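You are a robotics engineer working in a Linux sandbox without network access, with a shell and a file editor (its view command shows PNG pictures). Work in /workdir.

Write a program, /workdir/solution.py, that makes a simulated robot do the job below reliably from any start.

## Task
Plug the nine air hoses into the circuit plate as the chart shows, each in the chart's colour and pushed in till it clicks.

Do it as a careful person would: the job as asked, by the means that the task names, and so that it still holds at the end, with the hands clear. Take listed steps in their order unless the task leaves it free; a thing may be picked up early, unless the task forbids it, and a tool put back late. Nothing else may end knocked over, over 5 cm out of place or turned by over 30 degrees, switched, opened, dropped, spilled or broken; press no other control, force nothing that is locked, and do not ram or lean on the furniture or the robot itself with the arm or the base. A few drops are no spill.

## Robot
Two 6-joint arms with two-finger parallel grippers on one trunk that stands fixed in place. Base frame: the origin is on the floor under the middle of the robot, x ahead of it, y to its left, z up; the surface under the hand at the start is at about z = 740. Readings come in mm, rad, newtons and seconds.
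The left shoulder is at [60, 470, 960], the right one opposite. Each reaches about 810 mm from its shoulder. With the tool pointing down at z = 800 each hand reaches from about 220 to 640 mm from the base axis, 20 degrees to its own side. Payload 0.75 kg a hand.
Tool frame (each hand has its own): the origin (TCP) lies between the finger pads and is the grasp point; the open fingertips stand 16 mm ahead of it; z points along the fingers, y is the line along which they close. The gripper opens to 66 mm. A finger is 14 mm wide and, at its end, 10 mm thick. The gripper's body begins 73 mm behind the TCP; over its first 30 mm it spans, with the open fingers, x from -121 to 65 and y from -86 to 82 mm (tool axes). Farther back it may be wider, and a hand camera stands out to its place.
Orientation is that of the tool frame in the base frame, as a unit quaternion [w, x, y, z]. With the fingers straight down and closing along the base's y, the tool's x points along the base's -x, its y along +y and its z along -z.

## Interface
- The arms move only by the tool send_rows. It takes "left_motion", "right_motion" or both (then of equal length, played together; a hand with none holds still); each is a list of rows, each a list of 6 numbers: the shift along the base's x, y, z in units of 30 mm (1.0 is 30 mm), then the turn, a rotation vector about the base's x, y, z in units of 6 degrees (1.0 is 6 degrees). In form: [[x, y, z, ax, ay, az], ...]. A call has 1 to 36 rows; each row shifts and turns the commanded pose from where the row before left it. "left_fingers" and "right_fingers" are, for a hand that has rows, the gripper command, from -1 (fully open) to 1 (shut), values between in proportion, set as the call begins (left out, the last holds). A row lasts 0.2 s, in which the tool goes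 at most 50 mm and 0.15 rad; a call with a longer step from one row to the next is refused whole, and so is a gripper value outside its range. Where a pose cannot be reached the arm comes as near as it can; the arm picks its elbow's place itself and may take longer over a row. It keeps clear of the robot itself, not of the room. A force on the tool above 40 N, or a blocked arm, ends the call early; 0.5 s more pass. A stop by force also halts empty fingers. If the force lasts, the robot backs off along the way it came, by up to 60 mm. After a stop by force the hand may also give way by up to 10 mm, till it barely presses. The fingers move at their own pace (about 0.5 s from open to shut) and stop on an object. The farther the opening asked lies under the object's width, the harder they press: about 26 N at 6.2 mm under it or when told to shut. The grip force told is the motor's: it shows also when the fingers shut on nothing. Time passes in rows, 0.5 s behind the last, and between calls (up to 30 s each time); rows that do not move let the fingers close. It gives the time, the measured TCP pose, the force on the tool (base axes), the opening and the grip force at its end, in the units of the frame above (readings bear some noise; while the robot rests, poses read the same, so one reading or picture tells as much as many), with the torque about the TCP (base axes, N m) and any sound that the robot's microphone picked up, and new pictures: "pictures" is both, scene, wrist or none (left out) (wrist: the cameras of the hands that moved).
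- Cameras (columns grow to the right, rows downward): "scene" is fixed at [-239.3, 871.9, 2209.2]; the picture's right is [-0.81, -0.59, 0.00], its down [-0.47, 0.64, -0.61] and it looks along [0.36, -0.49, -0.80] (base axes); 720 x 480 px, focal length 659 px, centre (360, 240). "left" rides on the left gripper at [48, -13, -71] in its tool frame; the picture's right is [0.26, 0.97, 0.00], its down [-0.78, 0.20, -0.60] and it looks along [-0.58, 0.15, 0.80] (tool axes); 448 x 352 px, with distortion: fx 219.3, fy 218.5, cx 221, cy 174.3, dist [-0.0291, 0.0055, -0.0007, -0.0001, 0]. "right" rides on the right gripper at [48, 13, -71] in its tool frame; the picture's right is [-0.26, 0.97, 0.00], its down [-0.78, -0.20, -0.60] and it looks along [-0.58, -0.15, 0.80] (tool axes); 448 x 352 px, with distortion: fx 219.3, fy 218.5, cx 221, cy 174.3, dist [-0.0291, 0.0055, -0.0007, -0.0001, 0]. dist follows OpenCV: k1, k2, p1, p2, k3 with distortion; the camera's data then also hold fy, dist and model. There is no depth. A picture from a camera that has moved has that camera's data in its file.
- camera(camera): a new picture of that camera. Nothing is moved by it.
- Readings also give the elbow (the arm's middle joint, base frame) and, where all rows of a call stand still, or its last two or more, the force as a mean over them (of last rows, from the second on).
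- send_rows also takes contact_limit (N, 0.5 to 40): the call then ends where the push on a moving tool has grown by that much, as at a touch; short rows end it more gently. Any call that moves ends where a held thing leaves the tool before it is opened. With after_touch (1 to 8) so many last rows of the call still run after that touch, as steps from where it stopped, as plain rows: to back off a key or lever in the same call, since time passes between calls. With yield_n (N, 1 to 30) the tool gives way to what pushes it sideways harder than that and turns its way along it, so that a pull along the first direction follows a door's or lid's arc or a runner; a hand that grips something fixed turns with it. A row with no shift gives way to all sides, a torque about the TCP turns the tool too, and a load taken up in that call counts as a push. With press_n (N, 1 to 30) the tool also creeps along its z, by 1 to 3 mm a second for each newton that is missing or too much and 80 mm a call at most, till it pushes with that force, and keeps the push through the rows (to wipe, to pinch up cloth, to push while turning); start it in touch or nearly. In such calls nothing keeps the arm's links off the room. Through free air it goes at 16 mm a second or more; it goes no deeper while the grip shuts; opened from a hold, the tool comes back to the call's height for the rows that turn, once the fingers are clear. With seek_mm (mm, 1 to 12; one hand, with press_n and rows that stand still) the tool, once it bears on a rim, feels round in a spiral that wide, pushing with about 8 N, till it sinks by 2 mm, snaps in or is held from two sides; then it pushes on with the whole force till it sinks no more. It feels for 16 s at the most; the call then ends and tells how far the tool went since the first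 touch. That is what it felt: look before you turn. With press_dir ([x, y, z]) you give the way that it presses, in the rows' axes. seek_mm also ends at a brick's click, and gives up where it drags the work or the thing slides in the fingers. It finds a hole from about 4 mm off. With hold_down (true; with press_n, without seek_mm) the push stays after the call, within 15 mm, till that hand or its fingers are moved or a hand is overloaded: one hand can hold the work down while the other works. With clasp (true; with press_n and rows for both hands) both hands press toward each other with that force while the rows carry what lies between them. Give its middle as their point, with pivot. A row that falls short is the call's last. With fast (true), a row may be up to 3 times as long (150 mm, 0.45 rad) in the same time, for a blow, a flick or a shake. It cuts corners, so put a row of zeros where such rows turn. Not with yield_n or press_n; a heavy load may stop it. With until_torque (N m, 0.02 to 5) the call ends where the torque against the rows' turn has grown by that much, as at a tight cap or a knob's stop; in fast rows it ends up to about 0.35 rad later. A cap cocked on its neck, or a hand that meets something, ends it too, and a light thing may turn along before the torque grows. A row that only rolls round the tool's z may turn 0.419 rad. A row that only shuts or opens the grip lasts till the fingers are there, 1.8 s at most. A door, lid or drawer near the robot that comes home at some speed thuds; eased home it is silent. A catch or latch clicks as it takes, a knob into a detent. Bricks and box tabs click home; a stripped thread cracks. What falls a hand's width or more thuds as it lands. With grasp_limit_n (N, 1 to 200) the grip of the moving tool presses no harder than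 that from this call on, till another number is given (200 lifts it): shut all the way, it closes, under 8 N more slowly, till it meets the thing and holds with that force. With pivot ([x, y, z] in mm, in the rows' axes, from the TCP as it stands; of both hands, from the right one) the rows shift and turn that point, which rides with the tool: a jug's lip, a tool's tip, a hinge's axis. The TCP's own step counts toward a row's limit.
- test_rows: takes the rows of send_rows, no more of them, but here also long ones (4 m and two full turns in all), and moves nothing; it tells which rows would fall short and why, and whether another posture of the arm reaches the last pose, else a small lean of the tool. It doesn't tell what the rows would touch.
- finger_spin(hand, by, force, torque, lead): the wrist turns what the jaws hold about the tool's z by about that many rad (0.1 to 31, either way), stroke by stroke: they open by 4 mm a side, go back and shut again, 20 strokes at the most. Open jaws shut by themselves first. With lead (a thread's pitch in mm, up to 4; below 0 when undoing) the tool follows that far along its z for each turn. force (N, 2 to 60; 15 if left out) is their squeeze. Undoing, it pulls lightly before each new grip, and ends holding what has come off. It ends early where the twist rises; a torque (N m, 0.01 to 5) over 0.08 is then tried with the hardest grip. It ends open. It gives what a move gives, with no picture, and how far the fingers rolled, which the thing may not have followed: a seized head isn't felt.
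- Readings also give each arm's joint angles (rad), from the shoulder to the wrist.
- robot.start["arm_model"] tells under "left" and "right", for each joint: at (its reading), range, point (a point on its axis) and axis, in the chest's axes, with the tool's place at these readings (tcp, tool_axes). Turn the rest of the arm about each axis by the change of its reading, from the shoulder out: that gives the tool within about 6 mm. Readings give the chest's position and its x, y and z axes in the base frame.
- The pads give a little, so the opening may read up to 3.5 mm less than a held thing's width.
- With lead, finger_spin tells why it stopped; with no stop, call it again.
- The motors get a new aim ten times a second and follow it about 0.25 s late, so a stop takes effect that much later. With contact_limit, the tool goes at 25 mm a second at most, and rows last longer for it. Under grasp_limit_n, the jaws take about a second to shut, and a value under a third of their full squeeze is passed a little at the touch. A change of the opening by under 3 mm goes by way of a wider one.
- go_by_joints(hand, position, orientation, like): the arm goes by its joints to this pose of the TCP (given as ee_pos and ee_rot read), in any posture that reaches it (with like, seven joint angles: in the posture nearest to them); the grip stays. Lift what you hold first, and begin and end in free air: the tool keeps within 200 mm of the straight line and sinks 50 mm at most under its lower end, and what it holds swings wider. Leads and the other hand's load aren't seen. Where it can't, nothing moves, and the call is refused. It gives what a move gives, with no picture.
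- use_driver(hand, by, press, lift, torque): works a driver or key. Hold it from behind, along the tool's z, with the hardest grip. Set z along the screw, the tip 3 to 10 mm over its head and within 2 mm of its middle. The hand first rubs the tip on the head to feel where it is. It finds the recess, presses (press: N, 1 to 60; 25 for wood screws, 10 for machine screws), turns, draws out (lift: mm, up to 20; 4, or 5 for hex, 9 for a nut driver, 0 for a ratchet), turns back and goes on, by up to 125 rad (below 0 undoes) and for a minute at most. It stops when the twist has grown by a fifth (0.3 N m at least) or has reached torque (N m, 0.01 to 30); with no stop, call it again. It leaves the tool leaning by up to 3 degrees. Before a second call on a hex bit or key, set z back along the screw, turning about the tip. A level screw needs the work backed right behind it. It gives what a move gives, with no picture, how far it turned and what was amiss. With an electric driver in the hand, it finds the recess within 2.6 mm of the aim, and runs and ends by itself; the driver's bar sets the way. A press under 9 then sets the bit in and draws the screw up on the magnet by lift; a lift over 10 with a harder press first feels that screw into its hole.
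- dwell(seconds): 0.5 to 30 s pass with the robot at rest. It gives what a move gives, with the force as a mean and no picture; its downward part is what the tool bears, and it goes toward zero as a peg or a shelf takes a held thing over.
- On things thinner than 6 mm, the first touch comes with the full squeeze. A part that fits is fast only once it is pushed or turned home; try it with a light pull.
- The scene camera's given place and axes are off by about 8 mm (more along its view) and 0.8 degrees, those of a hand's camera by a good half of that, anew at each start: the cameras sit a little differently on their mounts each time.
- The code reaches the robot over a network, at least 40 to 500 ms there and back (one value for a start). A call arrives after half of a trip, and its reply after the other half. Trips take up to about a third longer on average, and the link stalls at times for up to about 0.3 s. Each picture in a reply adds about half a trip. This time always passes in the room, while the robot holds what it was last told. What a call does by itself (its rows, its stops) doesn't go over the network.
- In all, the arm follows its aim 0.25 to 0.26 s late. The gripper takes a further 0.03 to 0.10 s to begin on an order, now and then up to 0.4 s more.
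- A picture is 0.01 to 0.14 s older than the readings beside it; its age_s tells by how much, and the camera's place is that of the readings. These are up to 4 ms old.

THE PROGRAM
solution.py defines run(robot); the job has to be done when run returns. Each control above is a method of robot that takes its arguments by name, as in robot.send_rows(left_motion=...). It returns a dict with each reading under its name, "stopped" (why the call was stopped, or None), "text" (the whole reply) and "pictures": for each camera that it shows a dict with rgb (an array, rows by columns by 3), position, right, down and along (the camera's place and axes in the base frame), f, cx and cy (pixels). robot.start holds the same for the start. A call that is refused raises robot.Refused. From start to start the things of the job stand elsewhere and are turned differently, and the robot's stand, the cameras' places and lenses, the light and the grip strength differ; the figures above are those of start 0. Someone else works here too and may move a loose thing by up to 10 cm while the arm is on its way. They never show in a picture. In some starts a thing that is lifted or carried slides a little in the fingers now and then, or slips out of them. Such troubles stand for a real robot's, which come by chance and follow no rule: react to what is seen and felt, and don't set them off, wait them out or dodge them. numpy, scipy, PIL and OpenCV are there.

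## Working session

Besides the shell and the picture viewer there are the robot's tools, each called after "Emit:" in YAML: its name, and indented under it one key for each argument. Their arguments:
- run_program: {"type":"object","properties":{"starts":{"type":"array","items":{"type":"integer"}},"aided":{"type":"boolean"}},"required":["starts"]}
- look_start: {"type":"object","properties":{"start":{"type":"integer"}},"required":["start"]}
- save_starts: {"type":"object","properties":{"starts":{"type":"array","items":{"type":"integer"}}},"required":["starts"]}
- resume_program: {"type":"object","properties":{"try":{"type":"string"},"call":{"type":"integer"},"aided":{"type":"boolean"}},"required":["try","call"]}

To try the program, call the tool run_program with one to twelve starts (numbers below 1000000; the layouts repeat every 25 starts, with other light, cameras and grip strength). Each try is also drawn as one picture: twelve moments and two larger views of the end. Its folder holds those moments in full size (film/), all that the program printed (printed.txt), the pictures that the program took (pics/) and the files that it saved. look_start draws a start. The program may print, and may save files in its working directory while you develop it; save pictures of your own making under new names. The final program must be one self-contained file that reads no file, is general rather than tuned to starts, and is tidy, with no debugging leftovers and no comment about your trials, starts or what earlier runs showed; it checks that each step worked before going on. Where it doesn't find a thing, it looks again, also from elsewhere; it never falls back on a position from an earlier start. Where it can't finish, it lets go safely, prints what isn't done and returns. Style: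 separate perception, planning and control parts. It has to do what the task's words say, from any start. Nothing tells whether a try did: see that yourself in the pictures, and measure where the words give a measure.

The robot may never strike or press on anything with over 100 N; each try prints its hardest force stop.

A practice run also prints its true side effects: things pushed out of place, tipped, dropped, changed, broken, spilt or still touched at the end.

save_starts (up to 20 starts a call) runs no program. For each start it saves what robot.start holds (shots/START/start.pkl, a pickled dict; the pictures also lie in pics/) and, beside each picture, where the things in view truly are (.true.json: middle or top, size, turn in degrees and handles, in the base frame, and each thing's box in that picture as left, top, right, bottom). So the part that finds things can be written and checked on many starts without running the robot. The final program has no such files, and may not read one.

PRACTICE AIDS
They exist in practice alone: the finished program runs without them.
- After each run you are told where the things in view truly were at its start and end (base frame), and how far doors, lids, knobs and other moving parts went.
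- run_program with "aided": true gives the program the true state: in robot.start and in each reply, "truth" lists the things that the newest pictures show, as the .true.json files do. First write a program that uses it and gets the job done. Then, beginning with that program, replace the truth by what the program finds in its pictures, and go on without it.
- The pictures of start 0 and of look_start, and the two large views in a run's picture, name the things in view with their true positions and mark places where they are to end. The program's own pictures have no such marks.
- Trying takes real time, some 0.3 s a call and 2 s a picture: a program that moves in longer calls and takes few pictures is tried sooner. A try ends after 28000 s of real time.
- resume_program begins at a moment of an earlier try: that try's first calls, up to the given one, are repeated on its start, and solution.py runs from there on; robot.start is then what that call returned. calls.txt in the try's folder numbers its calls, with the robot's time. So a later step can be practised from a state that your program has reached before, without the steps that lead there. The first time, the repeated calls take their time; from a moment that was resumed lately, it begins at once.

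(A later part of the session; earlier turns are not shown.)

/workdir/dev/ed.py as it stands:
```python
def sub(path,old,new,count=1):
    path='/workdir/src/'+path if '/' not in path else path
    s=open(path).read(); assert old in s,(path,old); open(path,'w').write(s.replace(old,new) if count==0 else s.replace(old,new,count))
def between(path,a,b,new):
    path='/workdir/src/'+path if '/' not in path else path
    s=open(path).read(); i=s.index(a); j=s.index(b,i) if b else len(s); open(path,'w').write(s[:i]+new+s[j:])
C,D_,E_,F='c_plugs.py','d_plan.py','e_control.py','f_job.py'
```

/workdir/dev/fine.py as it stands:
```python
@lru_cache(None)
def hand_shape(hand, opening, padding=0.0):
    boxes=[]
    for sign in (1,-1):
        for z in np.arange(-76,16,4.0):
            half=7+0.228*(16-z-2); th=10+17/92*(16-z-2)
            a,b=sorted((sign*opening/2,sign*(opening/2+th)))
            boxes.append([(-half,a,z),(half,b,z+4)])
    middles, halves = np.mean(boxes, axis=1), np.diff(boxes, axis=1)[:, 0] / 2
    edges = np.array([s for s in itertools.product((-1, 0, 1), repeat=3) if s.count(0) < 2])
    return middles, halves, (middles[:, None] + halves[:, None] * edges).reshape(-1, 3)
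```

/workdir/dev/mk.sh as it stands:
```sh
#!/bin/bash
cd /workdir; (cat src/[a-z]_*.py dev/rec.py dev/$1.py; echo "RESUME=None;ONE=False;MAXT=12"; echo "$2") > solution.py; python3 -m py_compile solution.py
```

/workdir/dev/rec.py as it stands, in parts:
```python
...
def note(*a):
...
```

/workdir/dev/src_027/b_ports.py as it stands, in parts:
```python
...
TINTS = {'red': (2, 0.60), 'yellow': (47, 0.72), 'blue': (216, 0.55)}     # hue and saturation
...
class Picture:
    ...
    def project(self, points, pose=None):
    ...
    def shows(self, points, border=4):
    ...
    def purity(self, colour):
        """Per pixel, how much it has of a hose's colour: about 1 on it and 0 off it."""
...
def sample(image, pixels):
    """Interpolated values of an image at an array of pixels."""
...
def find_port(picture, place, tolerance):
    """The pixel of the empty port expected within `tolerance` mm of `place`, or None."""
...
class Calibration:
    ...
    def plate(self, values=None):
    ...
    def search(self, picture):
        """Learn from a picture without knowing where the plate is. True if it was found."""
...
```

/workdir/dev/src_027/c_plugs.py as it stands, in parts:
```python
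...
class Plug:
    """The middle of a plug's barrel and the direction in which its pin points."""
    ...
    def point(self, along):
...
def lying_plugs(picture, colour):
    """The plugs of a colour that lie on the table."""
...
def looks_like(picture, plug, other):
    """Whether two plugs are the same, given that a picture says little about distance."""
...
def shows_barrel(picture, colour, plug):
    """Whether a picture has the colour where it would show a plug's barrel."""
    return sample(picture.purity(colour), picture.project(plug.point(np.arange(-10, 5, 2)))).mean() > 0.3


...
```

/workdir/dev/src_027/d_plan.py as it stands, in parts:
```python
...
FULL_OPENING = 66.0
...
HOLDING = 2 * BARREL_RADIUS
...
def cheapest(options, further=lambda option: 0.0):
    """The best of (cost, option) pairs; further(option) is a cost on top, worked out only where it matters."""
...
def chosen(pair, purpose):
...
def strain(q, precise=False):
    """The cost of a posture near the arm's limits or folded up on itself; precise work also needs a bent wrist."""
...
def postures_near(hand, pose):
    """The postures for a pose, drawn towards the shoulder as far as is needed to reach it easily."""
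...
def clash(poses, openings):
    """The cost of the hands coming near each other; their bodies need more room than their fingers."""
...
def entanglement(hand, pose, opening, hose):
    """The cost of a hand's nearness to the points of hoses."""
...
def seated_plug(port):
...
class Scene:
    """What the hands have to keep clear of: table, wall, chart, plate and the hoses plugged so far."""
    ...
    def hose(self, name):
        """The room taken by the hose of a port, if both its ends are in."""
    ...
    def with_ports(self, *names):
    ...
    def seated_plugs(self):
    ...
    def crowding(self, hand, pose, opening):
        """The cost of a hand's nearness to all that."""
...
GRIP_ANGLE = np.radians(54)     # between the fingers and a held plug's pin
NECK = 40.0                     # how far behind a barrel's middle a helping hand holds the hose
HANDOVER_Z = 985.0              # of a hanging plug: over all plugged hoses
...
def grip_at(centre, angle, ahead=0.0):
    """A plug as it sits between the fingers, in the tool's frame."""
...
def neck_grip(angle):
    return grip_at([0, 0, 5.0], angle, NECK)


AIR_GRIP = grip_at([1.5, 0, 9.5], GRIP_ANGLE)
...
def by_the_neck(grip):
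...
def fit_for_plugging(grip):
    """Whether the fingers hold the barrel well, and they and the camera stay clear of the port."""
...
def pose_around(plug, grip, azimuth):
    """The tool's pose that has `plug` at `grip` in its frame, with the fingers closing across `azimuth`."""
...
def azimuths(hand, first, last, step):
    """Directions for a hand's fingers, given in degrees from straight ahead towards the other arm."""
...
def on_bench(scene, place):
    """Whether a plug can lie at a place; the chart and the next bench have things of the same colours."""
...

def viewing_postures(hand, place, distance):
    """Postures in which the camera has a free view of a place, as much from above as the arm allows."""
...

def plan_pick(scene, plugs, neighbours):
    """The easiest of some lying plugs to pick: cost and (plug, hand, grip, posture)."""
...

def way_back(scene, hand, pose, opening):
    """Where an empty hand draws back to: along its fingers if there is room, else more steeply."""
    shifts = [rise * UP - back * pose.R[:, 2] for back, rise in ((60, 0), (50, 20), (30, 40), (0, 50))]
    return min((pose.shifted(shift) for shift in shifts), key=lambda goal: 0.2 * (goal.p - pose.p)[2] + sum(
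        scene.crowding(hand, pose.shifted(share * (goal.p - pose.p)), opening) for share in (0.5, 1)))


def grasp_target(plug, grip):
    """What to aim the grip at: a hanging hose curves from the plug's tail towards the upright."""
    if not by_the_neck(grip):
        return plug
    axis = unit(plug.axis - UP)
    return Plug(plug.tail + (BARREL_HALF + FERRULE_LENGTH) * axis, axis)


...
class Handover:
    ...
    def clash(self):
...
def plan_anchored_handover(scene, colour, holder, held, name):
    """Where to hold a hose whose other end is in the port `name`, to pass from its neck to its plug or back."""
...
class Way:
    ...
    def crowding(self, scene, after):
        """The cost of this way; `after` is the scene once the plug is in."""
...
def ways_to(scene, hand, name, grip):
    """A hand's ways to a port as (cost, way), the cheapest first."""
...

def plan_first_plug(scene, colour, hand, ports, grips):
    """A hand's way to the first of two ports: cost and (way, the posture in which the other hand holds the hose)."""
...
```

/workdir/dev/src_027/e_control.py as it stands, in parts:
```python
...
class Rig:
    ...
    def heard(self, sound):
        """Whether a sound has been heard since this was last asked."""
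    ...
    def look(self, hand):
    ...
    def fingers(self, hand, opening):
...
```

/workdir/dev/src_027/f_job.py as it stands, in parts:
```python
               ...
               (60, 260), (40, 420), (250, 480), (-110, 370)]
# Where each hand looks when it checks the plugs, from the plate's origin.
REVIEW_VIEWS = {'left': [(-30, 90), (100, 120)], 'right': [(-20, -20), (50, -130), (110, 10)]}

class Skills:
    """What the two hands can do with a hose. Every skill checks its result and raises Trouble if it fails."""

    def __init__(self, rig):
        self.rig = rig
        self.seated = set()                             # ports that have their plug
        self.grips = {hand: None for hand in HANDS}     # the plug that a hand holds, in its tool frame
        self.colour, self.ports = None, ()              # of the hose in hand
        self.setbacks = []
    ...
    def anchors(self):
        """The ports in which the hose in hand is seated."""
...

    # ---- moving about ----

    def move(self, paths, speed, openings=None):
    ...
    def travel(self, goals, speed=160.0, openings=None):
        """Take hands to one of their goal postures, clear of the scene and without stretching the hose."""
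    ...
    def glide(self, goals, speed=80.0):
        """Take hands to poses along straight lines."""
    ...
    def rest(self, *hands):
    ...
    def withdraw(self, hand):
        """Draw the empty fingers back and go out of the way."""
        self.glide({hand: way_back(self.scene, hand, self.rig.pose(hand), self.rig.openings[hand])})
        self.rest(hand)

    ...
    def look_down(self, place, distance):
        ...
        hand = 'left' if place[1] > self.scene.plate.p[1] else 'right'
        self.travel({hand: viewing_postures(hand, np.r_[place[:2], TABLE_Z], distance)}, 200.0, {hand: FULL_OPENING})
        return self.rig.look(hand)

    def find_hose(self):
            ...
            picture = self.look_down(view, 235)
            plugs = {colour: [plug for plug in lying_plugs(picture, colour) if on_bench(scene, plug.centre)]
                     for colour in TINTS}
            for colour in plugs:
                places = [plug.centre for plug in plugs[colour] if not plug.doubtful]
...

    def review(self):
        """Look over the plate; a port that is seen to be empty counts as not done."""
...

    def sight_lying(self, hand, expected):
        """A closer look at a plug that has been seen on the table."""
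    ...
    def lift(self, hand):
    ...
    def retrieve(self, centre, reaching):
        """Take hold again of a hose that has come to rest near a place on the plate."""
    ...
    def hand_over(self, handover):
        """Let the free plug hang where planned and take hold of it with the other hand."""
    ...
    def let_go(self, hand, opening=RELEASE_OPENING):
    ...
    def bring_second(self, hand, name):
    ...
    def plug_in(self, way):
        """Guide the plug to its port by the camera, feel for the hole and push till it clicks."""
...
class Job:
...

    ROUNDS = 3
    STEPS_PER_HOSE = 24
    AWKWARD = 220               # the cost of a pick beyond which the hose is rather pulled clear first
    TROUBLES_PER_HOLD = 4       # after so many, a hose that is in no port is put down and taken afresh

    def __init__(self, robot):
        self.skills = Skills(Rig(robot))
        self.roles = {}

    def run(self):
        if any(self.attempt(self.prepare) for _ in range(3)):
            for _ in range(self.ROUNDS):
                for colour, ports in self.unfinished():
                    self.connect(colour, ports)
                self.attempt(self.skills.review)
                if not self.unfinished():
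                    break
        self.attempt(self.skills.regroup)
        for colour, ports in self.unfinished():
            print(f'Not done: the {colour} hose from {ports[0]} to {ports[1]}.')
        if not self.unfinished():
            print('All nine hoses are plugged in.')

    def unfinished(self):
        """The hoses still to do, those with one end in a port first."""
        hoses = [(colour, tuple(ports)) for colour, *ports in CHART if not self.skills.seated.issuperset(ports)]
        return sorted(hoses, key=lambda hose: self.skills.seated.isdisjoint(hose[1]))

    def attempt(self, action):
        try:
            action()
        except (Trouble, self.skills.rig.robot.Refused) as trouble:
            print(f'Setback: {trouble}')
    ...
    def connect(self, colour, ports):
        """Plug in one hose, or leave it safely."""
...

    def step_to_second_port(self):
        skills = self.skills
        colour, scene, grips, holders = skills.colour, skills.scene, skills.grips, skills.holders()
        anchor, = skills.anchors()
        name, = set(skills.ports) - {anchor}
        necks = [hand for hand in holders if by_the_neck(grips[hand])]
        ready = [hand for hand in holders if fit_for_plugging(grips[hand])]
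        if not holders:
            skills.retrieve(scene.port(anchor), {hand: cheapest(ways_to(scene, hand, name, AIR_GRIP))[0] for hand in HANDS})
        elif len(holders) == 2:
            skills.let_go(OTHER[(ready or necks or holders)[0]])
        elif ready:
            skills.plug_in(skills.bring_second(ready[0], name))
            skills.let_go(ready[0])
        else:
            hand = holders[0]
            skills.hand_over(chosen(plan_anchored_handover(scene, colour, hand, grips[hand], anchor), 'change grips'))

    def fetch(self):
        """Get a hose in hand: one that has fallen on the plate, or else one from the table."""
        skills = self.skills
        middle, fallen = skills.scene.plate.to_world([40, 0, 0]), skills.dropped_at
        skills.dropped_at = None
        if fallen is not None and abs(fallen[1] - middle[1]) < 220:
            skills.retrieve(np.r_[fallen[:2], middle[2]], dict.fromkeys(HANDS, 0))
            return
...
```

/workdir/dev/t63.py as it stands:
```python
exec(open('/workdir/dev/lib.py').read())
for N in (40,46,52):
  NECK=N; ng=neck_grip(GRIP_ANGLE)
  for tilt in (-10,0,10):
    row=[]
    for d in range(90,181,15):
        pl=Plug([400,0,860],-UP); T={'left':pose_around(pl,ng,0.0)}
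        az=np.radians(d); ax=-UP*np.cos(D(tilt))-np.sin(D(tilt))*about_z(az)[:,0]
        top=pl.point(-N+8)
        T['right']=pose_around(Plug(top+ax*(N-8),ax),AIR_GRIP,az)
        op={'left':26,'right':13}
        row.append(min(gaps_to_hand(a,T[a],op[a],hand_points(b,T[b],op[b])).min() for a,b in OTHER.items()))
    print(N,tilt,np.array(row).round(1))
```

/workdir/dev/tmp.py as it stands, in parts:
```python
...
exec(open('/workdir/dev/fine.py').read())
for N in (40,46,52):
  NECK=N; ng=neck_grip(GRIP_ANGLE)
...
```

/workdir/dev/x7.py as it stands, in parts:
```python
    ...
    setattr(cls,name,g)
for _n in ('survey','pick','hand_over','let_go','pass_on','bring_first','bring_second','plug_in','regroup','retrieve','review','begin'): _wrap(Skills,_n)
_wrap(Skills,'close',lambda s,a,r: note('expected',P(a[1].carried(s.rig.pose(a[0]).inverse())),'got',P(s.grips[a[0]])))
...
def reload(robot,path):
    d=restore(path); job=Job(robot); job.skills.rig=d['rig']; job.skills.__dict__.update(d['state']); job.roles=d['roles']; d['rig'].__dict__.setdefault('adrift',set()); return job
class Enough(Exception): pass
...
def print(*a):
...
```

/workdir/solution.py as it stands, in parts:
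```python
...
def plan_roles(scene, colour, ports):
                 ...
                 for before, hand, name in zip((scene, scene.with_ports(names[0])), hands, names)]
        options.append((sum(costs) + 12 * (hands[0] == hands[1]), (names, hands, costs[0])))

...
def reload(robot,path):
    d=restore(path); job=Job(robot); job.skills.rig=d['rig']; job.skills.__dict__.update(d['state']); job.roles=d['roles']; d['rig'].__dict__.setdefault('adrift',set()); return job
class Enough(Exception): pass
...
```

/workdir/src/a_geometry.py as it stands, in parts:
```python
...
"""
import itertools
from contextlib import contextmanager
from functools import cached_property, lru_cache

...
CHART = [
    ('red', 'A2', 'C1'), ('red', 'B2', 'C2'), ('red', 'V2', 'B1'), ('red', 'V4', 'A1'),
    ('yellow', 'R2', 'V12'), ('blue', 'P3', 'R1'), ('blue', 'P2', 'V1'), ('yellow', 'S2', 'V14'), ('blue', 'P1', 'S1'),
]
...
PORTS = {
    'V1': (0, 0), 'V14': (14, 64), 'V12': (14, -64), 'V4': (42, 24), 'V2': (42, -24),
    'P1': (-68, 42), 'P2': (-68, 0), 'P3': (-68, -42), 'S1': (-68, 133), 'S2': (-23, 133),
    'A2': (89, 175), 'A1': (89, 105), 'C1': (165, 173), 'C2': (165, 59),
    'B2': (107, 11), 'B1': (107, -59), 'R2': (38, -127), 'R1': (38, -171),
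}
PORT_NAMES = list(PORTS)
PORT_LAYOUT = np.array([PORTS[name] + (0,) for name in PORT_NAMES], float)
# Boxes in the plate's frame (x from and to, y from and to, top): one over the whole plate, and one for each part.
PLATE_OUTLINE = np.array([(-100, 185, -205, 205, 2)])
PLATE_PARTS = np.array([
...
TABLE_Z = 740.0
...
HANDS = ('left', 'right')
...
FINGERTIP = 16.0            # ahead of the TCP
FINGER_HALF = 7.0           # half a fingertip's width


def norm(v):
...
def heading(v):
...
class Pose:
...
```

```bash
cd /workdir; export OMP_NUM_THREADS=1 OPENBLAS_NUM_THREADS=1; (python3 dev/t20.py 01 > /tmp/a.txt &  python3 dev/t20.py 234 > /tmp/b.txt; wait); cat /tmp/a.txt /tmp/b.txt; cat > dev/t64.py <<'EOF'
import re,glob,numpy as np,collections,sys
C=collections.defaultdict(list)
for f in sorted(glob.glob('/workdir/runs/'+sys.argv[1]+'*/log.txt')):
    L=open(f).read().split('\n')
    for i,l in enumerate(L):
        if 'SEATED' in l:
            ps=[np.array(eval(re.search(r'p=(\[.*?\])',x)[1])) for x in L[i:i+7] if 'send_rows' in x]
            if len(ps)>3:
                d=ps[2]-ps[1]; C[l.split()[2]].append(f'{np.hypot(*d[:2]):.0f}')
for k,v in C.items(): print(k,' '.join(v))
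EOF
python3 dev/t64.py 027
```

```text
358 -67
   5 l:C1  az-100 sh0.97 q4 1.11 h 99 s 99 | r:A2  az  25 sh1.03 q4 0.61 h 51 s 36 | wait [-34. -57. 100.] az50 t4.6
   6 r:C2  az  92 sh1.01 q4 0.91 h 96 s 80 | l:B2  az -10 sh1.03 q4 0.82 h 45 s 30 | wait [-67.   1. 100.] az-10 t6.7
   4 r:B1  az 130 sh1.01 q4 1.52 h 41 s 43 | l:V2  az -10 sh1.05 q4 0.94 h 47 s 37 | wait [-58.  33. 100.] az-30 t5.0
   6 l:A1  az -25 sh0.69 q4-0.46 h 19 s 14 | r:V4  az   2 sh0.72 q4 0.85 h 12 s 13 | wait [-49. -83. 125.] az50 t14.0
   4 r:R2  az 130 sh0.75 q4 1.37 h 58 s 40 | l:V12 az -32 sh0.96 q4 0.58 h 15 s 12 | wait [-32.  58. 100.] az-70 t10.0
   5 l:P3  az -92 sh0.77 q4-0.45 h 27 s 13 | r:R1  az 123 sh0.67 q4 1.31 h 19 s 29 | wait [  62. -110.  150.] az110 t10.2
   9 r:V1  az -20 sh0.79 q4 1.21 h 13 s  6 | l:P2  az -85 sh0.66 q4-0.40 h 24 s 10 | wait [ 54.  36. 150.] az-110 t11.2
   8 l:V14 az -48 sh0.62 q4-0.33 h 31 s  5 | r:S2  az  -5 sh1.06 q4 1.23 h 46 s 25 | wait [ 32. -58. 150.] az110 t8.4
 131 l:P1  az -78 sh0.58 q4-0.41 h 12 s -9 | l:S1  az -85 sh0.47 q4-0.63 h 12 s 18 | wait [-32. -58. 125.] az70 t19.1 neck 11 [-50. -87. 108.] az-25
418 -70
   5 l:C1  az -92 sh1.02 q4 1.07 h 99 s 99 | r:A2  az  40 sh1.06 q4 0.32 h 48 s 33 | wait [-58. -33. 100.] az30 t4.1
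   7 r:C2  az  70 sh1.03 q4 0.56 h 90 s 73 | l:B2  az -18 sh1.05 q4 0.62 h 43 s 24 | wait [-58.  33. 125.] az-30 t4.7
   4 r:B1  az 108 sh1.01 q4 1.26 h 51 s 48 | l:V2  az -25 sh1.00 q4 0.58 h 42 s 42 | wait [-34.  57. 100.] az-50 t8.8
   7 r:V4  az   2 sh0.79 q4 0.79 h 13 s 17 | l:A1  az -18 sh0.77 q4-0.50 h 20 s 11 | wait [  0.  67. 100.] az-90 t14.4
   4 r:R2  az 130 sh0.94 q4 1.54 h 61 s 43 | l:V12 az -32 sh1.06 q4 0.53 h 14 s 11 | wait [-34.  57. 100.] az-50 t3.6
   4 r:R1  az 130 sh0.91 q4 1.57 h 18 s 28 | l:P3  az -32 sh0.89 q4 0.57 h 63 s 41 | wait [-62. 110. 150.] az-70 t8.6
   6 l:V1  az -32 sh0.84 q4 0.44 h 16 s 23 | r:P2  az -20 sh0.77 q4 1.20 h 10 s 20 | wait [  2. -66. 150.] az110 t12.5
   9 l:V14 az -40 sh0.69 q4-0.30 h 31 s  5 | r:S2  az   2 sh1.00 q4 1.03 h 46 s 24 | wait [ 32. -58. 150.] az110 t7.2
   5 r:P1  az -12 sh0.82 q4 1.16 h 11 s  1 | l:S1  az -55 sh0.49 q4-0.47 h 14 s 18 | wait [ -2. 126. 100.] az-70 t14.2
419 -129
   5 l:C1  az -63 sh0.95 q4 0.45 h 99 s 99 | r:A2  az  10 sh1.06 q4 0.76 h 57 s 40 | wait [-58. -33. 100.] az30 t4.5
  38 r:C2  az  85 sh1.04 q4 0.92 h 97 s 77 | r:B2  az  25 sh0.65 q4-0.33 h 56 s 41 | wait [-58.  33. 100.] az-30 t3.1 neck 19 [-75.   0.  68.] az85
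  10 r:B1  az 115 sh1.00 q4 1.44 h 46 s 45 | l:V2  az -55 sh1.11 q4 0.25 h 40 s 36 | wait [-34.  57. 100.] az-50 t6.1
   7 r:V4  az   2 sh0.67 q4 0.72 h 12 s 13 | l:A1  az -25 sh0.91 q4 0.43 h 18 s 12 | wait [  0.  67. 100.] az-90 t12.2
  38 r:V12 az  32 sh0.43 q4-0.55 h 29 s 20 | r:R2  az 130 sh0.86 q4 1.55 h 46 s 37 | wait [-32.  58. 100.] az-70 t6.1 neck 19 [-38.  65.  68.] az25
   4 r:R1  az 123 sh0.79 q4 1.48 h 19 s 29 | l:P3  az -40 sh1.02 q4 0.51 h 62 s 41 | wait [-62. 110. 125.] az-70 t10.9
   6 l:V1  az -40 sh0.97 q4 0.38 h 16 s 22 | r:P2  az -20 sh0.66 q4 1.12 h 10 s 20 | wait [  2. -66. 150.] az110 t9.5
   9 l:V14 az -40 sh0.83 q4-0.28 h 29 s  7 | r:S2  az -20 sh1.06 q4 1.34 h 49 s 31 | wait [ 32. -58. 150.] az110 t8.2
   5 r:P1  az -12 sh0.70 q4 1.08 h 10 s -0 | l:S1  az -55 sh0.58 q4-0.35 h 14 s 19 | wait [ -2. 126. 100.] az-70 t14.7
456 -117
   5 l:C1  az -63 sh0.99 q4 0.51 h 99 s 99 | r:A2  az  32 sh1.02 q4 0.34 h 50 s 35 | wait [-58. -33. 100.] az30 t1.6
  38 r:C2  az  63 sh1.01 q4 0.51 h 88 s 72 | r:B2  az  55 sh0.76 q4-0.37 h 56 s 40 | wait [-58.  33. 100.] az-30 t2.5 neck 19 [-75.   0.  68.] az85
  28 r:V2  az 123 sh1.05 q4 1.49 h 35 s 30 | r:B1  az 100 sh1.00 q4 1.24 h 43 s 26 | wait [-34.  57. 100.] az-50 t4.8 neck 9 [-25.  43.  68.] az115
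   6 r:V4  az   2 sh0.74 q4 0.69 h 13 s 16 | l:A1  az -25 sh0.92 q4 0.38 h 16 s 12 | wait [  0.  67. 100.] az-90 t8.4
  38 r:V12 az  32 sh0.50 q4-0.46 h 28 s 21 | r:R2  az 130 sh1.02 q4 1.66 h 47 s 38 | wait [-32.  58. 100.] az-70 t4.1 neck 19 [-65.  38.  68.] az55
   4 l:P3  az -48 sh1.00 q4 0.32 h 58 s 60 | r:R1  az 130 sh1.00 q4 1.70 h 18 s 28 | wait [  62. -110.  125.] az110 t7.1
   5 l:V1  az -40 sh1.00 q4 0.33 h 17 s 19 | r:P2  az -20 sh0.70 q4 1.10 h 10 s 20 | wait [  2. -66. 150.] az110 t11.3
   9 l:V14 az -32 sh0.87 q4 0.36 h 28 s  8 | r:S2  az -12 sh1.05 q4 1.20 h 48 s 29 | wait [ 32. -58. 150.] az110 t7.8
   5 r:P1  az -12 sh0.74 q4 1.05 h 11 s  0 | l:S1  az -48 sh0.60 q4-0.34 h 15 s 20 | wait [  2. 126. 100.] az-110 t14.8
453 -70
  30 l:A2  az -92 sh0.92 q4 0.99 h 99 s 99 | l:C1  az -78 sh1.04 q4 0.85 h 29 s 12 | wait [ -2. -66. 100.] az70 t6.1 neck 11 [  0. -75.  68.] az-85
   8 r:C2  az  55 sh1.05 q4 0.36 h 86 s 72 | l:B2  az -32 sh1.07 q4 0.35 h 43 s 20 | wait [-84.  48.  75.] az-30 t2.7
   4 r:B1  az 100 sh1.03 q4 1.20 h 52 s 49 | l:V2  az -32 sh1.03 q4 0.42 h 42 s 42 | wait [-34.  57. 100.] az-50 t2.3
   7 r:V4  az   2 sh0.83 q4 0.75 h 13 s 15 | l:A1  az -25 sh0.82 q4-0.32 h 17 s 13 | wait [ -0.  67. 100.] az-90 t8.8
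   8 r:R2  az 130 sh1.04 q4 1.62 h 59 s 42 | l:V12 az -40 sh1.08 q4 0.38 h 13 s  4 | wait [-34.  57. 100.] az-50 t2.5
   4 r:R1  az 130 sh1.00 q4 1.64 h 17 s 28 | l:P3  az -32 sh0.92 q4 0.53 h 64 s 40 | wait [-64. 109. 125.] az-50 t8.0
   6 l:V1  az -32 sh0.89 q4 0.40 h 16 s 23 | r:P2  az -20 sh0.81 q4 1.18 h 10 s 20 | wait [  2. -66. 150.] az110 t11.1
   9 l:V14 az -32 sh0.76 q4-0.33 h 28 s  8 | r:S2  az   2 sh1.06 q4 1.00 h 46 s 23 | wait [ 32. -58. 150.] az110 t5.6
   5 r:P1  az -12 sh0.86 q4 1.13 h 11 s  0 | l:S1  az -55 sh0.53 q4-0.42 h 14 s 19 | wait [  2. 126. 100.] az-110 t9.0
C1 49 49 50 51 51 50 50 49 50 52
A2 50 49 50 52 50 49 47 49 48 49
C2 51 51 50 52 52 51 50 48 47 51
B2 48 51 50 48 51 49 48 50 45 52
B1 51 54 49 50 51 53 48 50 50
V2 51 50 50 51 51 50 50 50 49 52
A1 50 51 50 47 49 49 49 49 46
V4 54 50 50 51 52 49 53 47 50
R2 47 49 50 47 52 48 50 46 50
V12 49 50 49 50 48 51 49 52 50
P3 50 48 46 50 49 49 45 52
R1 49 49 50 47 51 51 48 49
V1 50 51 52 49 49 50 2 50
P2 52 48 51 50 43 50 49 51
V14 51 48 54 48 52 49 50 47
S2 53 44 43 50 50 43 48 52
P1 49 51 51 45 50 49 45 49
S1 51 47 48 49 53 49 50 49
```

```bash
cd /workdir; export OMP_NUM_THREADS=1 OPENBLAS_NUM_THREADS=1; cat > /tmp/e1.py <<'EOF'
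exec(open('/workdir/dev/ed.py').read())
sub(D_,"NECK = 40.0 ","NECK = 50.0 ")
sub(D_,"return grip_at([0, 0, 5.0], angle, NECK)","return grip_at([0, 0, 7.5], angle, NECK)")
between(D_,"def way_back(","def grasp_target(",'''def way_back(scene, hand, pose, opening):
    """The poses by which an empty hand draws back along its fingers; it rises first if there is no room behind it."""
    def at(back, rise):
        return pose.shifted(rise * UP - back * pose.R[:, 2])

    def cost(stages):
        marks = np.vstack([np.linspace(a, b, 2 + 2 // len(stages))[1:] for a, b in zip([(0, 0)] + stages, stages)])
        return 0.2 * stages[-1][1] + 2 * np.mean([scene.crowding(hand, at(*mark), opening) for mark in marks])

    options = [(60, 0)], [(25, 20), (60, 20)], [(15, 40), (60, 40)], [(0, 50), (60, 60)]
    return [at(*stage) for stage in min(options, key=cost)]


''')
between(D_,"def viewing_postures(","def plan_pick(",'''def over_plate(scene, place, margin=0.0):
    x, y, _ = scene.plate.to_local(place)
    return bool(np.all(np.array([-x, x, -y, y]) < PLATE_PARTS[0, :4] * [-1, 1, -1, 1] + margin))


def viewing_pose(place, R, distance):
    """The tool's pose that has a place in the camera's view between the open fingers."""
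    return Pose(place - R @ (CAMERA_SEAT + distance * np.array([-0.34, 0, 0.94])), R)


def viewing_postures(hand, place, distance):
    """Postures in which the camera has a free view of a place, as much from above as the arm allows."""
    for tilt in np.radians([-20, 0, 15, 30, 45]):
        pose = viewing_pose(place, leaning(heading(place - SHOULDER[hand]) * max(tilt, 0) / 0.8, tilt), distance)
        if any(q[2] > 0.6 for q in postures(hand, pose)):
            break
    return postures_near(hand, pose)


def plan_view(scene, place, hands, poses):
    """The easiest view of a place on the plate for one of `hands`, past the other hand: cost and (hand, posture)."""
    options = []
    for hand, tilt, distance in itertools.product(hands, (0, 0.25, 0.5), (250, 290)):
        for azimuth in azimuths(hand, -30, 120, 30):
            pose, other = viewing_pose(place, leaning(azimuth, tilt), distance), OTHER[hand]
            cost = 0.05 * (distance - 250) + 4 * abs(tilt - 0.25) + scene.crowding(hand, pose, FULL_OPENING)
            if other not in hands:
                cost += (clash({hand: pose, other: poses[other]}, {hand: FULL_OPENING, other: HOLDING})
                         + 5 * entanglement(other, poses[other], HOLDING, np.linspace(pose.to_world(CAMERA_SEAT), place, 20)))
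            options += [(cost + strain(q), (hand, q)) for q in postures(hand, pose)]
    return cheapest(options)


''')
sub('a_geometry.py',"FINGER_HALF = 7.0           # half a fingertip's width\n","FINGER_HALF = 7.0           # half a fingertip's width\nCAMERA_SEAT = np.array([48.0, 0.0, -71.0])      # in the tool's frame, to within its offset to one side\n")
sub('a_geometry.py',"PORT_NAMES = list(PORTS)\n","PORT_NAMES = list(PORTS)\nPORT_COLOURS = {name: colour for colour, *ports in CHART for name in ports}\n")
sub(C,'''    return sample(picture.purity(colour), picture.project(plug.point(np.arange(-10, 5, 2)))).mean() > 0.3
''','''    points = plug.point(np.arange(-10, 5, 2))
    return picture.shows(points).all() and sample(picture.purity(colour), picture.project(points)).mean() > 0.3
''')
between(F,"# Where each hand looks when it checks","\n\nclass Skills","")
sub(F,'''        self.seated = set()                             # ports that have their plug
''','''        self.seated = set()                             # ports that have their plug
        self.unchecked = set()                          # those of them that have to be looked at
''')
sub(F,'''    # ---- moving about ----
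''','''    def doubted(self):
        """The ports that have to be looked at; a plug that is pulled out of any of them pops."""
        if self.rig.heard('pop'):
            self.unchecked = set(self.seated)
        return self.unchecked

    # ---- moving about ----
''')
sub(F,'''        self.glide({hand: way_back(self.scene, hand, self.rig.pose(hand), self.rig.openings[hand])})
''','''        for goal in way_back(self.scene, hand, self.rig.pose(hand), self.rig.openings[hand]):
            self.glide({hand: goal})
''')
sub(F,'''        self.travel({hand: viewing_postures(hand, np.r_[place[:2], TABLE_Z], distance)}, 200.0, {hand: FULL_OPENING})
''','''        if norm((self.rig.pose(OTHER[hand]).p - place)[:2]) < 300:
            self.rest(OTHER[hand])
        distance += 80 * over_plate(self.scene, place, 25)
        self.travel({hand: viewing_postures(hand, np.r_[place[:2], TABLE_Z], distance)}, 200.0, {hand: FULL_OPENING})
''')
sub(F,'''            plugs = {colour: [plug for plug in lying_plugs(picture, colour) if on_bench(scene, plug.centre)]
                     for colour in TINTS}
''','''            plugs = {colour: [plug for plug in lying_plugs(picture, colour) if on_table(scene, picture, plug)]
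                     for colour in TINTS}
''')
sub(D_,'''def viewing_pose(place''','''def on_table(scene, picture, plug):
    """Whether a plug that seems to lie at the table's level is on the table and not on the plate."""
    return (on_bench(scene, plug.centre) and not over_plate(scene, plug.centre)
            and not any(looks_like(picture, plug, other) for other in scene.seated_plugs()))


def viewing_pose(place''')
between(F,"    def review(self):","    def sight_lying(",'''    def check_ports(self, names):
        """Look at doubted ports with a free hand; one that is seen to be empty counts as not done."""
        rig, free = self.rig, [hand for hand in HANDS if hand not in self.holders()]
        for name in sorted(names, key=PORT_NAMES.index) * 3:
            if name not in self.doubted():
                continue
            scene = self.scene
            hand, q = chosen(plan_view(scene, scene.port(name), free, {hand: rig.pose(hand) for hand in HANDS}), f'see {name}')
            self.travel({hand: [q]}, 200.0, {hand: FULL_OPENING})
            picture = rig.look(hand)
            self.setbacks.append((hand, rig.pose(hand)))
            self.rest(hand)
            for port in list(self.unchecked):
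                empty = find_port(picture, scene.port(port), 3) is not None
                if empty != shows_barrel(picture, PORT_COLOURS[port], seated_plug(scene.port(port))):
                    note('checked', port, not empty)
                    self.unchecked.remove(port)
                    if empty:
                        self.seated.remove(port)
        note('unchecked', self.unchecked)
        self.unchecked -= set(names)

    def review(self):
        """Look at every port that counts as done."""
        self.unchecked = set(self.seated)
        self.check_ports(set(self.seated))

''')
between(F,"    def step_to_second_port(self):","    def fetch(self):",'''    def step_to_second_port(self):
        skills = self.skills
        colour, scene, grips, holders = skills.colour, skills.scene, skills.grips, skills.holders()
        anchor, = skills.anchors()
        name, = set(skills.ports) - {anchor}
        necks = [hand for hand in holders if by_the_neck(grips[hand])]
        ready = [hand for hand in holders if fit_for_plugging(grips[hand])]
        if len(holders) == 2:
            skills.let_go(OTHER[(ready or necks or holders)[0]])
        elif anchor in skills.doubted():
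            skills.check_ports([anchor])
            if holders and not skills.anchors():
                skills.lift(holders[0])
        elif not holders:
            skills.retrieve(scene.port(anchor), reaching_costs(scene, name))
        elif reaching_costs(scene, name)[OTHER[necks[0]] if necks else holders[0]] > self.OUT_OF_REACH:
            skills.let_go(holders[0])
        elif ready:
            skills.plug_in(skills.bring_second(ready[0], name))
            skills.let_go(ready[0])
        else:
            hand = holders[0]
            skills.hand_over(chosen(plan_anchored_handover(scene, colour, hand, grips[hand], anchor), 'change grips'))

''')
sub(D_,'''def plan_first_plug(''','''def reaching_costs(scene, name):
    """For each hand, how much harder it is for it to reach a port than for the better one."""
    costs = {hand: min(cheapest(ways_to(scene, hand, name, AIR_GRIP))[0], 1e4) for hand in HANDS}
    return {hand: cost - min(costs.values()) for hand, cost in costs.items()}


def plan_first_plug(''')
between(F,"    ROUNDS = 3\n","    STEPS_PER_HOSE","    TURNS_PER_HOSE = 3\n")
sub(F,'''    TROUBLES_PER_HOLD = 4 ''','''    OUT_OF_REACH = 400          # the cost of reaching a port beyond which the hose is rather left to the other hand
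    TROUBLES_PER_HOLD = 4 ''')
between(F,"        self.roles = {}\n","    def attempt(self",'''        self.roles = {}
        self.turns = Counter()

    def run(self):
        skills = self.skills
        if any(self.attempt(self.prepare) for _ in range(3)):
            while self.next_hose():
                self.connect(*self.next_hose())
                if skills.doubted() or not self.next_hose():
                    self.attempt(skills.review)
        self.attempt(skills.regroup)
        for colour, ports in self.unfinished():
            print(f'Not done: the {colour} hose from {ports[0]} to {ports[1]}.')
        if not self.unfinished():
            print('All nine hoses are plugged in.')

    def unfinished(self):
        return [(colour, tuple(ports)) for colour, *ports in CHART if not self.skills.seated.issuperset(ports)]

    def next_hose(self):
        """The hose to work on: one that has had the fewest turns, and first one with an end in a port."""
        return min((hose for hose in self.unfinished() if self.turns[hose[1]] < self.TURNS_PER_HOSE), default=None,
                   key=lambda hose: (self.turns[hose[1]], self.skills.seated.isdisjoint(hose[1])))

''')
sub('a_geometry.py',"import itertools\n","import itertools\nfrom collections import Counter\n")
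EOF
python3 /tmp/e1.py; sed -n '/    def connect/,/    def step(/p' src/f_job.py
```

```text
    def connect(self, colour, ports):
        """Plug in one hose, or leave it safely."""
        skills, troubles = self.skills, 0
        skills.begin(colour, ports)
        for _ in range(self.STEPS_PER_HOSE):
            if not self.attempt(self.step):
                troubles += 1
                self.attempt(skills.regroup)
                if troubles % self.TROUBLES_PER_HOLD == 0 and not skills.anchors():
                    self.attempt(skills.put_down)
                    self.roles.pop(ports, None)
            if skills.seated.issuperset(ports) or troubles == 3 * self.TROUBLES_PER_HOLD:
                break
        if not self.attempt(skills.put_down):
            for hand in skills.holders():
                self.attempt(lambda: skills.let_go(hand))

    def step(self):
```

```bash
cd /workdir; export OMP_NUM_THREADS=1 OPENBLAS_NUM_THREADS=1; cat > /tmp/e2.py <<'EOF'
exec(open('/workdir/dev/ed.py').read())
sub(F,"    TURNS_PER_HOSE = 3\n","    TURNS = 20                  # at one hose or another\n    FAILURES_PER_HOSE = 3\n")
sub(F,"self.turns = Counter()","self.failures = Counter()")
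sub(F,'''            while self.next_hose():
                self.connect(*self.next_hose())
''','''            for colour, ports in itertools.islice(iter(self.next_hose, None), self.TURNS):
                self.connect(colour, ports)
                self.failures[ports] += not skills.seated.issuperset(ports)
''')
between(F,"    def next_hose(self):","    def attempt(self",'''    def next_hose(self):
        """The hose to work on: of those that have failed least often, first one with an end in a port."""
        return min((hose for hose in self.unfinished() if self.failures[hose[1]] < self.FAILURES_PER_HOSE), default=None,
                   key=lambda hose: (self.failures[hose[1]], self.skills.seated.isdisjoint(hose[1])))

''')
EOF
python3 /tmp/e2.py; sed -i "s/'review','begin')/'review','begin','check_ports','lift')/" dev/x7.py; sed -i "s/d\['rig'\].__dict__.setdefault('adrift',set());//" dev/x7.py
sed "1a exec(open('/workdir/dev/fine.py').read())" dev/t63.py | sed 's/(40,46,52)/(50,)/' > dev/tmp.py; python3 dev/tmp.py
(python3 dev/t20.py 04 > /tmp/a.txt &  python3 dev/t20.py 23 > /tmp/b.txt; wait); cat /tmp/a.txt /tmp/b.txt | grep -E "neck|^[0-9]"
```

```text
50 -10 [ 2.8  2.   1.9  3.7  6.4  9.8 13.6]
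50 0 [-0.4 -0.6 -0.1  1.8  5.3  9.3 13.7]
50 10 [-1.7 -1.4 -0.9  0.6  3.9  7.7 12.5]
358 -67
 130 l:P1  az -78 sh0.58 q4-0.41 h 12 s -9 | l:S1  az -85 sh0.47 q4-0.63 h 12 s 18 | wait [-32. -58. 100.] az70 t16.1 neck 10 [-50. -87.  88.] az-25
453 -70
419 -129
  41 r:C2  az  85 sh1.04 q4 0.92 h 97 s 77 | r:B2  az  25 sh0.65 q4-0.33 h 56 s 41 | wait [-58.  33. 100.] az-30 t11.6 neck 22 [-75.   0.  48.] az85
  42 r:V12 az  32 sh0.43 q4-0.55 h 29 s 20 | r:R2  az 130 sh0.86 q4 1.55 h 46 s 37 | wait [-32.  58. 100.] az-70 t3.5 neck 22 [-38.  65.  48.] az25
456 -117
  42 r:C2  az  63 sh1.01 q4 0.51 h 88 s 72 | r:B2  az  55 sh0.76 q4-0.37 h 56 s 40 | wait [-58.  33. 100.] az-30 t2.4 neck 22 [-75.   0.  48.] az85
  32 r:V2  az 123 sh1.05 q4 1.49 h 35 s 30 | r:B1  az 100 sh1.00 q4 1.24 h 43 s 26 | wait [-34.  57. 100.] az-50 t3.8 neck 13 [-25.  43.  48.] az115
  41 r:V12 az  32 sh0.50 q4-0.46 h 28 s 21 | r:R2  az 130 sh1.02 q4 1.66 h 47 s 38 | wait [-32.  58. 100.] az-70 t3.1 neck 22 [-65.  38.  48.] az55
```

```bash
cd /workdir; export OMP_NUM_THREADS=1 OPENBLAS_NUM_THREADS=1; sed -n '/453/,$p' /tmp/a.txt; cat > dev/t65.py <<'EOF'
exec(open('/workdir/dev/lib.py').read())
# plan_view with a holder
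for x,y in ((358,-67),(456,-117)):
    scene=Scene(Pose([x,y,792.5],np.eye(3)))
    for colour,*ports in CHART:
        t=time.time(); c,(h,q)=plan_view(scene.with_ports(*PORT_NAMES),scene.port(ports[0]),HANDS,{}); T=forward(h,q)
        s=f'{ports[0]} {c:.0f} {h} {T.p.round()} {T.R[:,2]} t{time.time()-t:.1f}'
        for holder in HANDS:
            P=pose_around(Plug(scene.port(ports[0])+[-30,50*SIDE[holder],110],-UP),AIR_GRIP,-SIDE[holder]*0.9)
            c,(h,q)=plan_view(scene.with_ports(ports[0]),scene.port(ports[0]),[OTHER[holder]],{holder:P}); s+=f' | {c:.0f} {h[0]} {(forward(h,q).p-scene.port(ports[0])).round()}'
        print(s); scene=scene.with_ports(*ports)
EOF
python3 dev/t65.py
```

```text
453 -70
  30 l:C1  az -63 sh0.92 q4 0.55 h 99 s 99 | r:A2  az  48 sh1.15 q4 0.30 h 46 s 29 | wait [-58. -33. 100.] az30 t6.3
   8 r:C2  az  55 sh1.05 q4 0.36 h 86 s 72 | l:B2  az -32 sh1.07 q4 0.35 h 43 s 20 | wait [-84.  48.  75.] az-30 t3.8
   4 r:B1  az 100 sh1.03 q4 1.20 h 52 s 49 | l:V2  az -32 sh1.03 q4 0.42 h 42 s 42 | wait [-34.  57. 100.] az-50 t3.3
   7 r:V4  az   2 sh0.83 q4 0.75 h 13 s 15 | l:A1  az -25 sh0.82 q4-0.32 h 17 s 13 | wait [ -0.  67. 100.] az-90 t9.9
   8 r:R2  az 130 sh1.04 q4 1.62 h 59 s 42 | l:V12 az -40 sh1.08 q4 0.38 h 13 s  4 | wait [-34.  57. 100.] az-50 t2.5
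   4 r:R1  az 130 sh1.00 q4 1.64 h 17 s 28 | l:P3  az -32 sh0.92 q4 0.53 h 64 s 40 | wait [-64. 109. 125.] az-50 t8.6
   6 l:V1  az -32 sh0.89 q4 0.40 h 16 s 23 | r:P2  az -20 sh0.81 q4 1.18 h 10 s 20 | wait [  2. -66. 150.] az110 t11.9
   9 l:V14 az -32 sh0.76 q4-0.33 h 28 s  8 | r:S2  az   2 sh1.06 q4 1.00 h 46 s 23 | wait [ 32. -58. 150.] az110 t6.3
   5 r:P1  az -12 sh0.86 q4 1.13 h 11 s  0 | l:S1  az -55 sh0.53 q4-0.42 h 14 s 19 | wait [  2. 126. 100.] az-110 t14.2
A2 0 left [381. 146. 942.] [ 0.21 -0.12 -0.97] t0.1 | 1 r [-56. -96. 126.] | 0 l [-38.  66. 150.]
B2 0 left [427.  10. 942.] [ 0.12 -0.21 -0.97] t0.1 | 0 r [-38. -66. 150.] | 0 l [-38.  66. 150.]
V2 0 right [ 362. -157.  942.] [ 0.12  0.21 -0.97] t0.1 | 0 r [-38. -66. 150.] | 0 l [-38.  66. 150.]
V4 0 left [400.  33. 942.] [-0.   -0.25 -0.97] t0.1 | 0 r [-38. -66. 150.] | 0 l [-38.  66. 150.]
R2 0 right [ 330. -232.  942.] [ 0.21  0.12 -0.97] t0.1 | 0 r [-38. -66. 150.] | 1 l [-56.  96. 126.]
P3 0 right [ 252. -175.  942.] [ 0.12  0.21 -0.97] t0.1 | 0 r [-38. -66. 150.] | 0 l [-38.  66. 150.]
P2 0 right [ 252. -133.  942.] [ 0.12  0.21 -0.97] t0.1 | 0 r [-38. -66. 150.] | 0 l [-38.  66. 150.]
S2 0 left [297. 132. 942.] [ 0.12 -0.21 -0.97] t0.1 | 0 r [  0. -76. 150.] | 0 l [-38.  66. 150.]
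P1 0 right [252. -91. 942.] [ 0.12  0.21 -0.97] t0.1 | 0 r [-38. -66. 150.] | 0 l [-38.  66. 150.]
A2 0 left [479.  96. 942.] [ 0.21 -0.12 -0.97] t0.1 | 1 r [-56. -96. 126.] | 0 l [-38.  66. 150.]
B2 0 right [ 497. -144.  942.] [ 0.21  0.12 -0.97] t0.1 | 0 r [-38. -66. 150.] | 1 l [-56.  96. 126.]
V2 0 right [ 460. -207.  942.] [ 0.12  0.21 -0.97] t0.1 | 0 r [-38. -66. 150.] | 1 l [-56.  96. 126.]
V4 0 right [ 498. -169.  942.] [ 0.    0.25 -0.97] t0.1 | 0 r [-38. -66. 150.] | 1 l [-56.  96. 126.]Traceback (most recent call last):
  File "/workdir/dev/t65.py", line 10, in <module>
    c,(h,q)=plan_view(scene.with_ports(ports[0]),scene.port(ports[0]),[OTHER[holder]],{holder:P}); s+=f' | {c:.0f} {h[0]} {(forward(h,q).p-scene.port(ports[0])).round()}'
      ^^^^^
TypeError: cannot unpack non-iterable NoneType object
```

```bash
cd /workdir; export OMP_NUM_THREADS=1 OPENBLAS_NUM_THREADS=1; cat > /tmp/e3.py <<'EOF'
exec(open('/workdir/dev/ed.py').read())
sub(D_,"itertools.product(hands, (0, 0.25, 0.5), (250, 290))","itertools.product(hands, (0, 0.25, 0.5, 0.75), (270, 310))")
sub(D_,"cost = 0.05 * (distance - 250) +","cost = 0.05 * distance +")
sub(D_,"sum(costs) + 12 * (hands[0]","sum(costs) + 8 * (hands[0]")
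between(F,"            if name not in self.doubted():\n","            self.travel({hand: [q]}, 200.0",'''            scene, poses = self.scene, {hand: rig.pose(hand) for hand in HANDS}
            view = name in self.doubted() and plan_view(scene, scene.port(name), free, poses)[1]
            if not view:
                continue
            hand, q = view
''')
EOF
python3 /tmp/e3.py; python3 dev/t65.py | tail -6; python3 dev/t20.py 4 0; python3 dev/names.py; dev/mk.sh x7 "RESUME='027_start87/cp_388.pkl';MAXT=4"; cat >> solution.py <<'EOF'
_wb=way_back; _k=[0]
def way_back(scene,hand,pose,opening):
    _k[0]+=1; w=_wb(scene,hand,pose,opening); note('way back',[(x.p-pose.p).round() for x in w])
    return [pose.shifted(50*UP)] if _k[0]==1 else w
EOF
sed -i "s/job.skills.rig=d\['rig'\];/job.skills.rig=d['rig']; job.failures=Counter();/" solution.py; grep -n "def run(robot)" solution.py
```

```text
V4 14 right [ 422. -137.  959.] [ 0.21  0.12 -0.97] t0.1 | 14 r [-76. -44. 166.] | 15 l [-63. 109. 139.]
R2 14 right [ 418. -288.  959.] [ 0.21  0.12 -0.97] t0.2 | 14 r [-76. -44. 166.] | 16 l [-78. 136. 104.]
P3 14 right [ 312. -203.  959.] [ 0.21  0.12 -0.97] t0.2 | 14 r [-76. -44. 166.] | 15 l [-63. 109. 139.]
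P2 14 right [ 344. -193.  959.] [ 0.12  0.21 -0.97] t0.1 | 14 r [-44. -76. 166.] | 14 l [-44.  76. 166.]
S2 14 left [389.  92. 959.] [ 0.12 -0.21 -0.97] t0.1 | 14 r [-76. -44. 166.] | 14 l [-44.  76. 166.]
P1 14 left [344.   1. 959.] [ 0.12 -0.21 -0.97] t0.1 | 14 r [-44. -76. 166.] | 14 l [-44.  76. 166.]
453 -70
  30 l:A2  az -92 sh0.92 q4 0.99 h 99 s 99 | l:C1  az -78 sh1.04 q4 0.85 h 29 s 12 | wait [ -2. -66. 100.] az70 t3.1 neck 15 [  0. -50.  48.] az-85
unused ['D', 'copy', 'run']
2343:def run(robot):
2434:def run(robot): harness(go,robot)
```

Emit:
resume_program:
  try: "027_start87"
  call: 388

```text
start 87: the program ran to its end; ended at 1143 s after 139 calls; force stops 0; side effects: air blue2 b is still touched; air blue2 hose is still touched; picture: runs/028_start87/film.png
truly, at the start (base frame, mm): air hose middle [442.0, 385.0, 743.0]; hose plug middle [297.0, 372.0, 747.0], turned -85.0 degrees; hose plug middle [587.0, 398.0, 747.0], turned -85.0 degrees; air hose middle [530.0, 338.0, 743.0]; hose plug middle [388.0, 306.0, 747.0], turned -81.0 degrees; hose plug middle [670.0, 376.0, 747.0], turned -75.0 degrees; air hose middle [445.0, 297.0, 743.0]; hose plug middle [300.0, 290.0, 747.0], turned -87.0 degrees; hose plug middle [590.0, 305.0, 747.0], turned -87.0 degrees; air hose middle [465.0, 251.0, 743.0]; hose plug middle [345.0, 242.0, 747.0], turned -86.0 degrees; hose plug middle [585.0, 260.0, 747.0], turned -86.0 degrees; air hose middle [353.0, 185.0, 743.0]; hose plug middle [233.0, 194.0, 747.0], turned -94.0 degrees; hose plug middle [473.0, 175.0, 747.0], turned -94.0 degrees; air hose middle [490.0, -382.0, 744.0]
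truly, at the end (base frame, mm): air hose middle [442.0, 385.0, 743.0]; hose plug middle [297.0, 372.0, 747.0], turned -85.0 degrees; hose plug middle [587.0, 398.0, 747.0], turned -85.0 degrees; air hose middle [277.0, -172.0, 886.0]; hose plug middle [300.0, -186.0, 771.0], turned 11.0 degrees; hose plug middle [217.0, -113.0, 898.0], turned 68.0 degrees; air hose middle [299.0, -96.0, 833.0]; hose plug middle [360.0, -70.0, 805.0], turned -135.0 degrees; hose plug middle [293.0, -69.0, 805.0], turned 3.0 degrees; air hose middle [398.0, -166.0, 870.0]; hose plug middle [374.0, -134.0, 805.0], turned -117.0 degrees; hose plug middle [400.0, -198.0, 805.0], turned -128.0 degrees; air hose middle [353.0, 185.0, 743.0]; hose plug middle [233.0, 194.0, 747.0], turned -94.0 degrees; hose plug middle [473.0, 175.0, 747.0], turned -94.0 degrees; air hose middle [423.0, -112.0, 867.0]
91 Setback: the fingers have missed the plug
103 Setback: the fingers have missed the plug
115 Setback: the fingers have missed the plug
127 Setback: the fingers have missed the plug
139 Setback: the fingers have missed the plug
```

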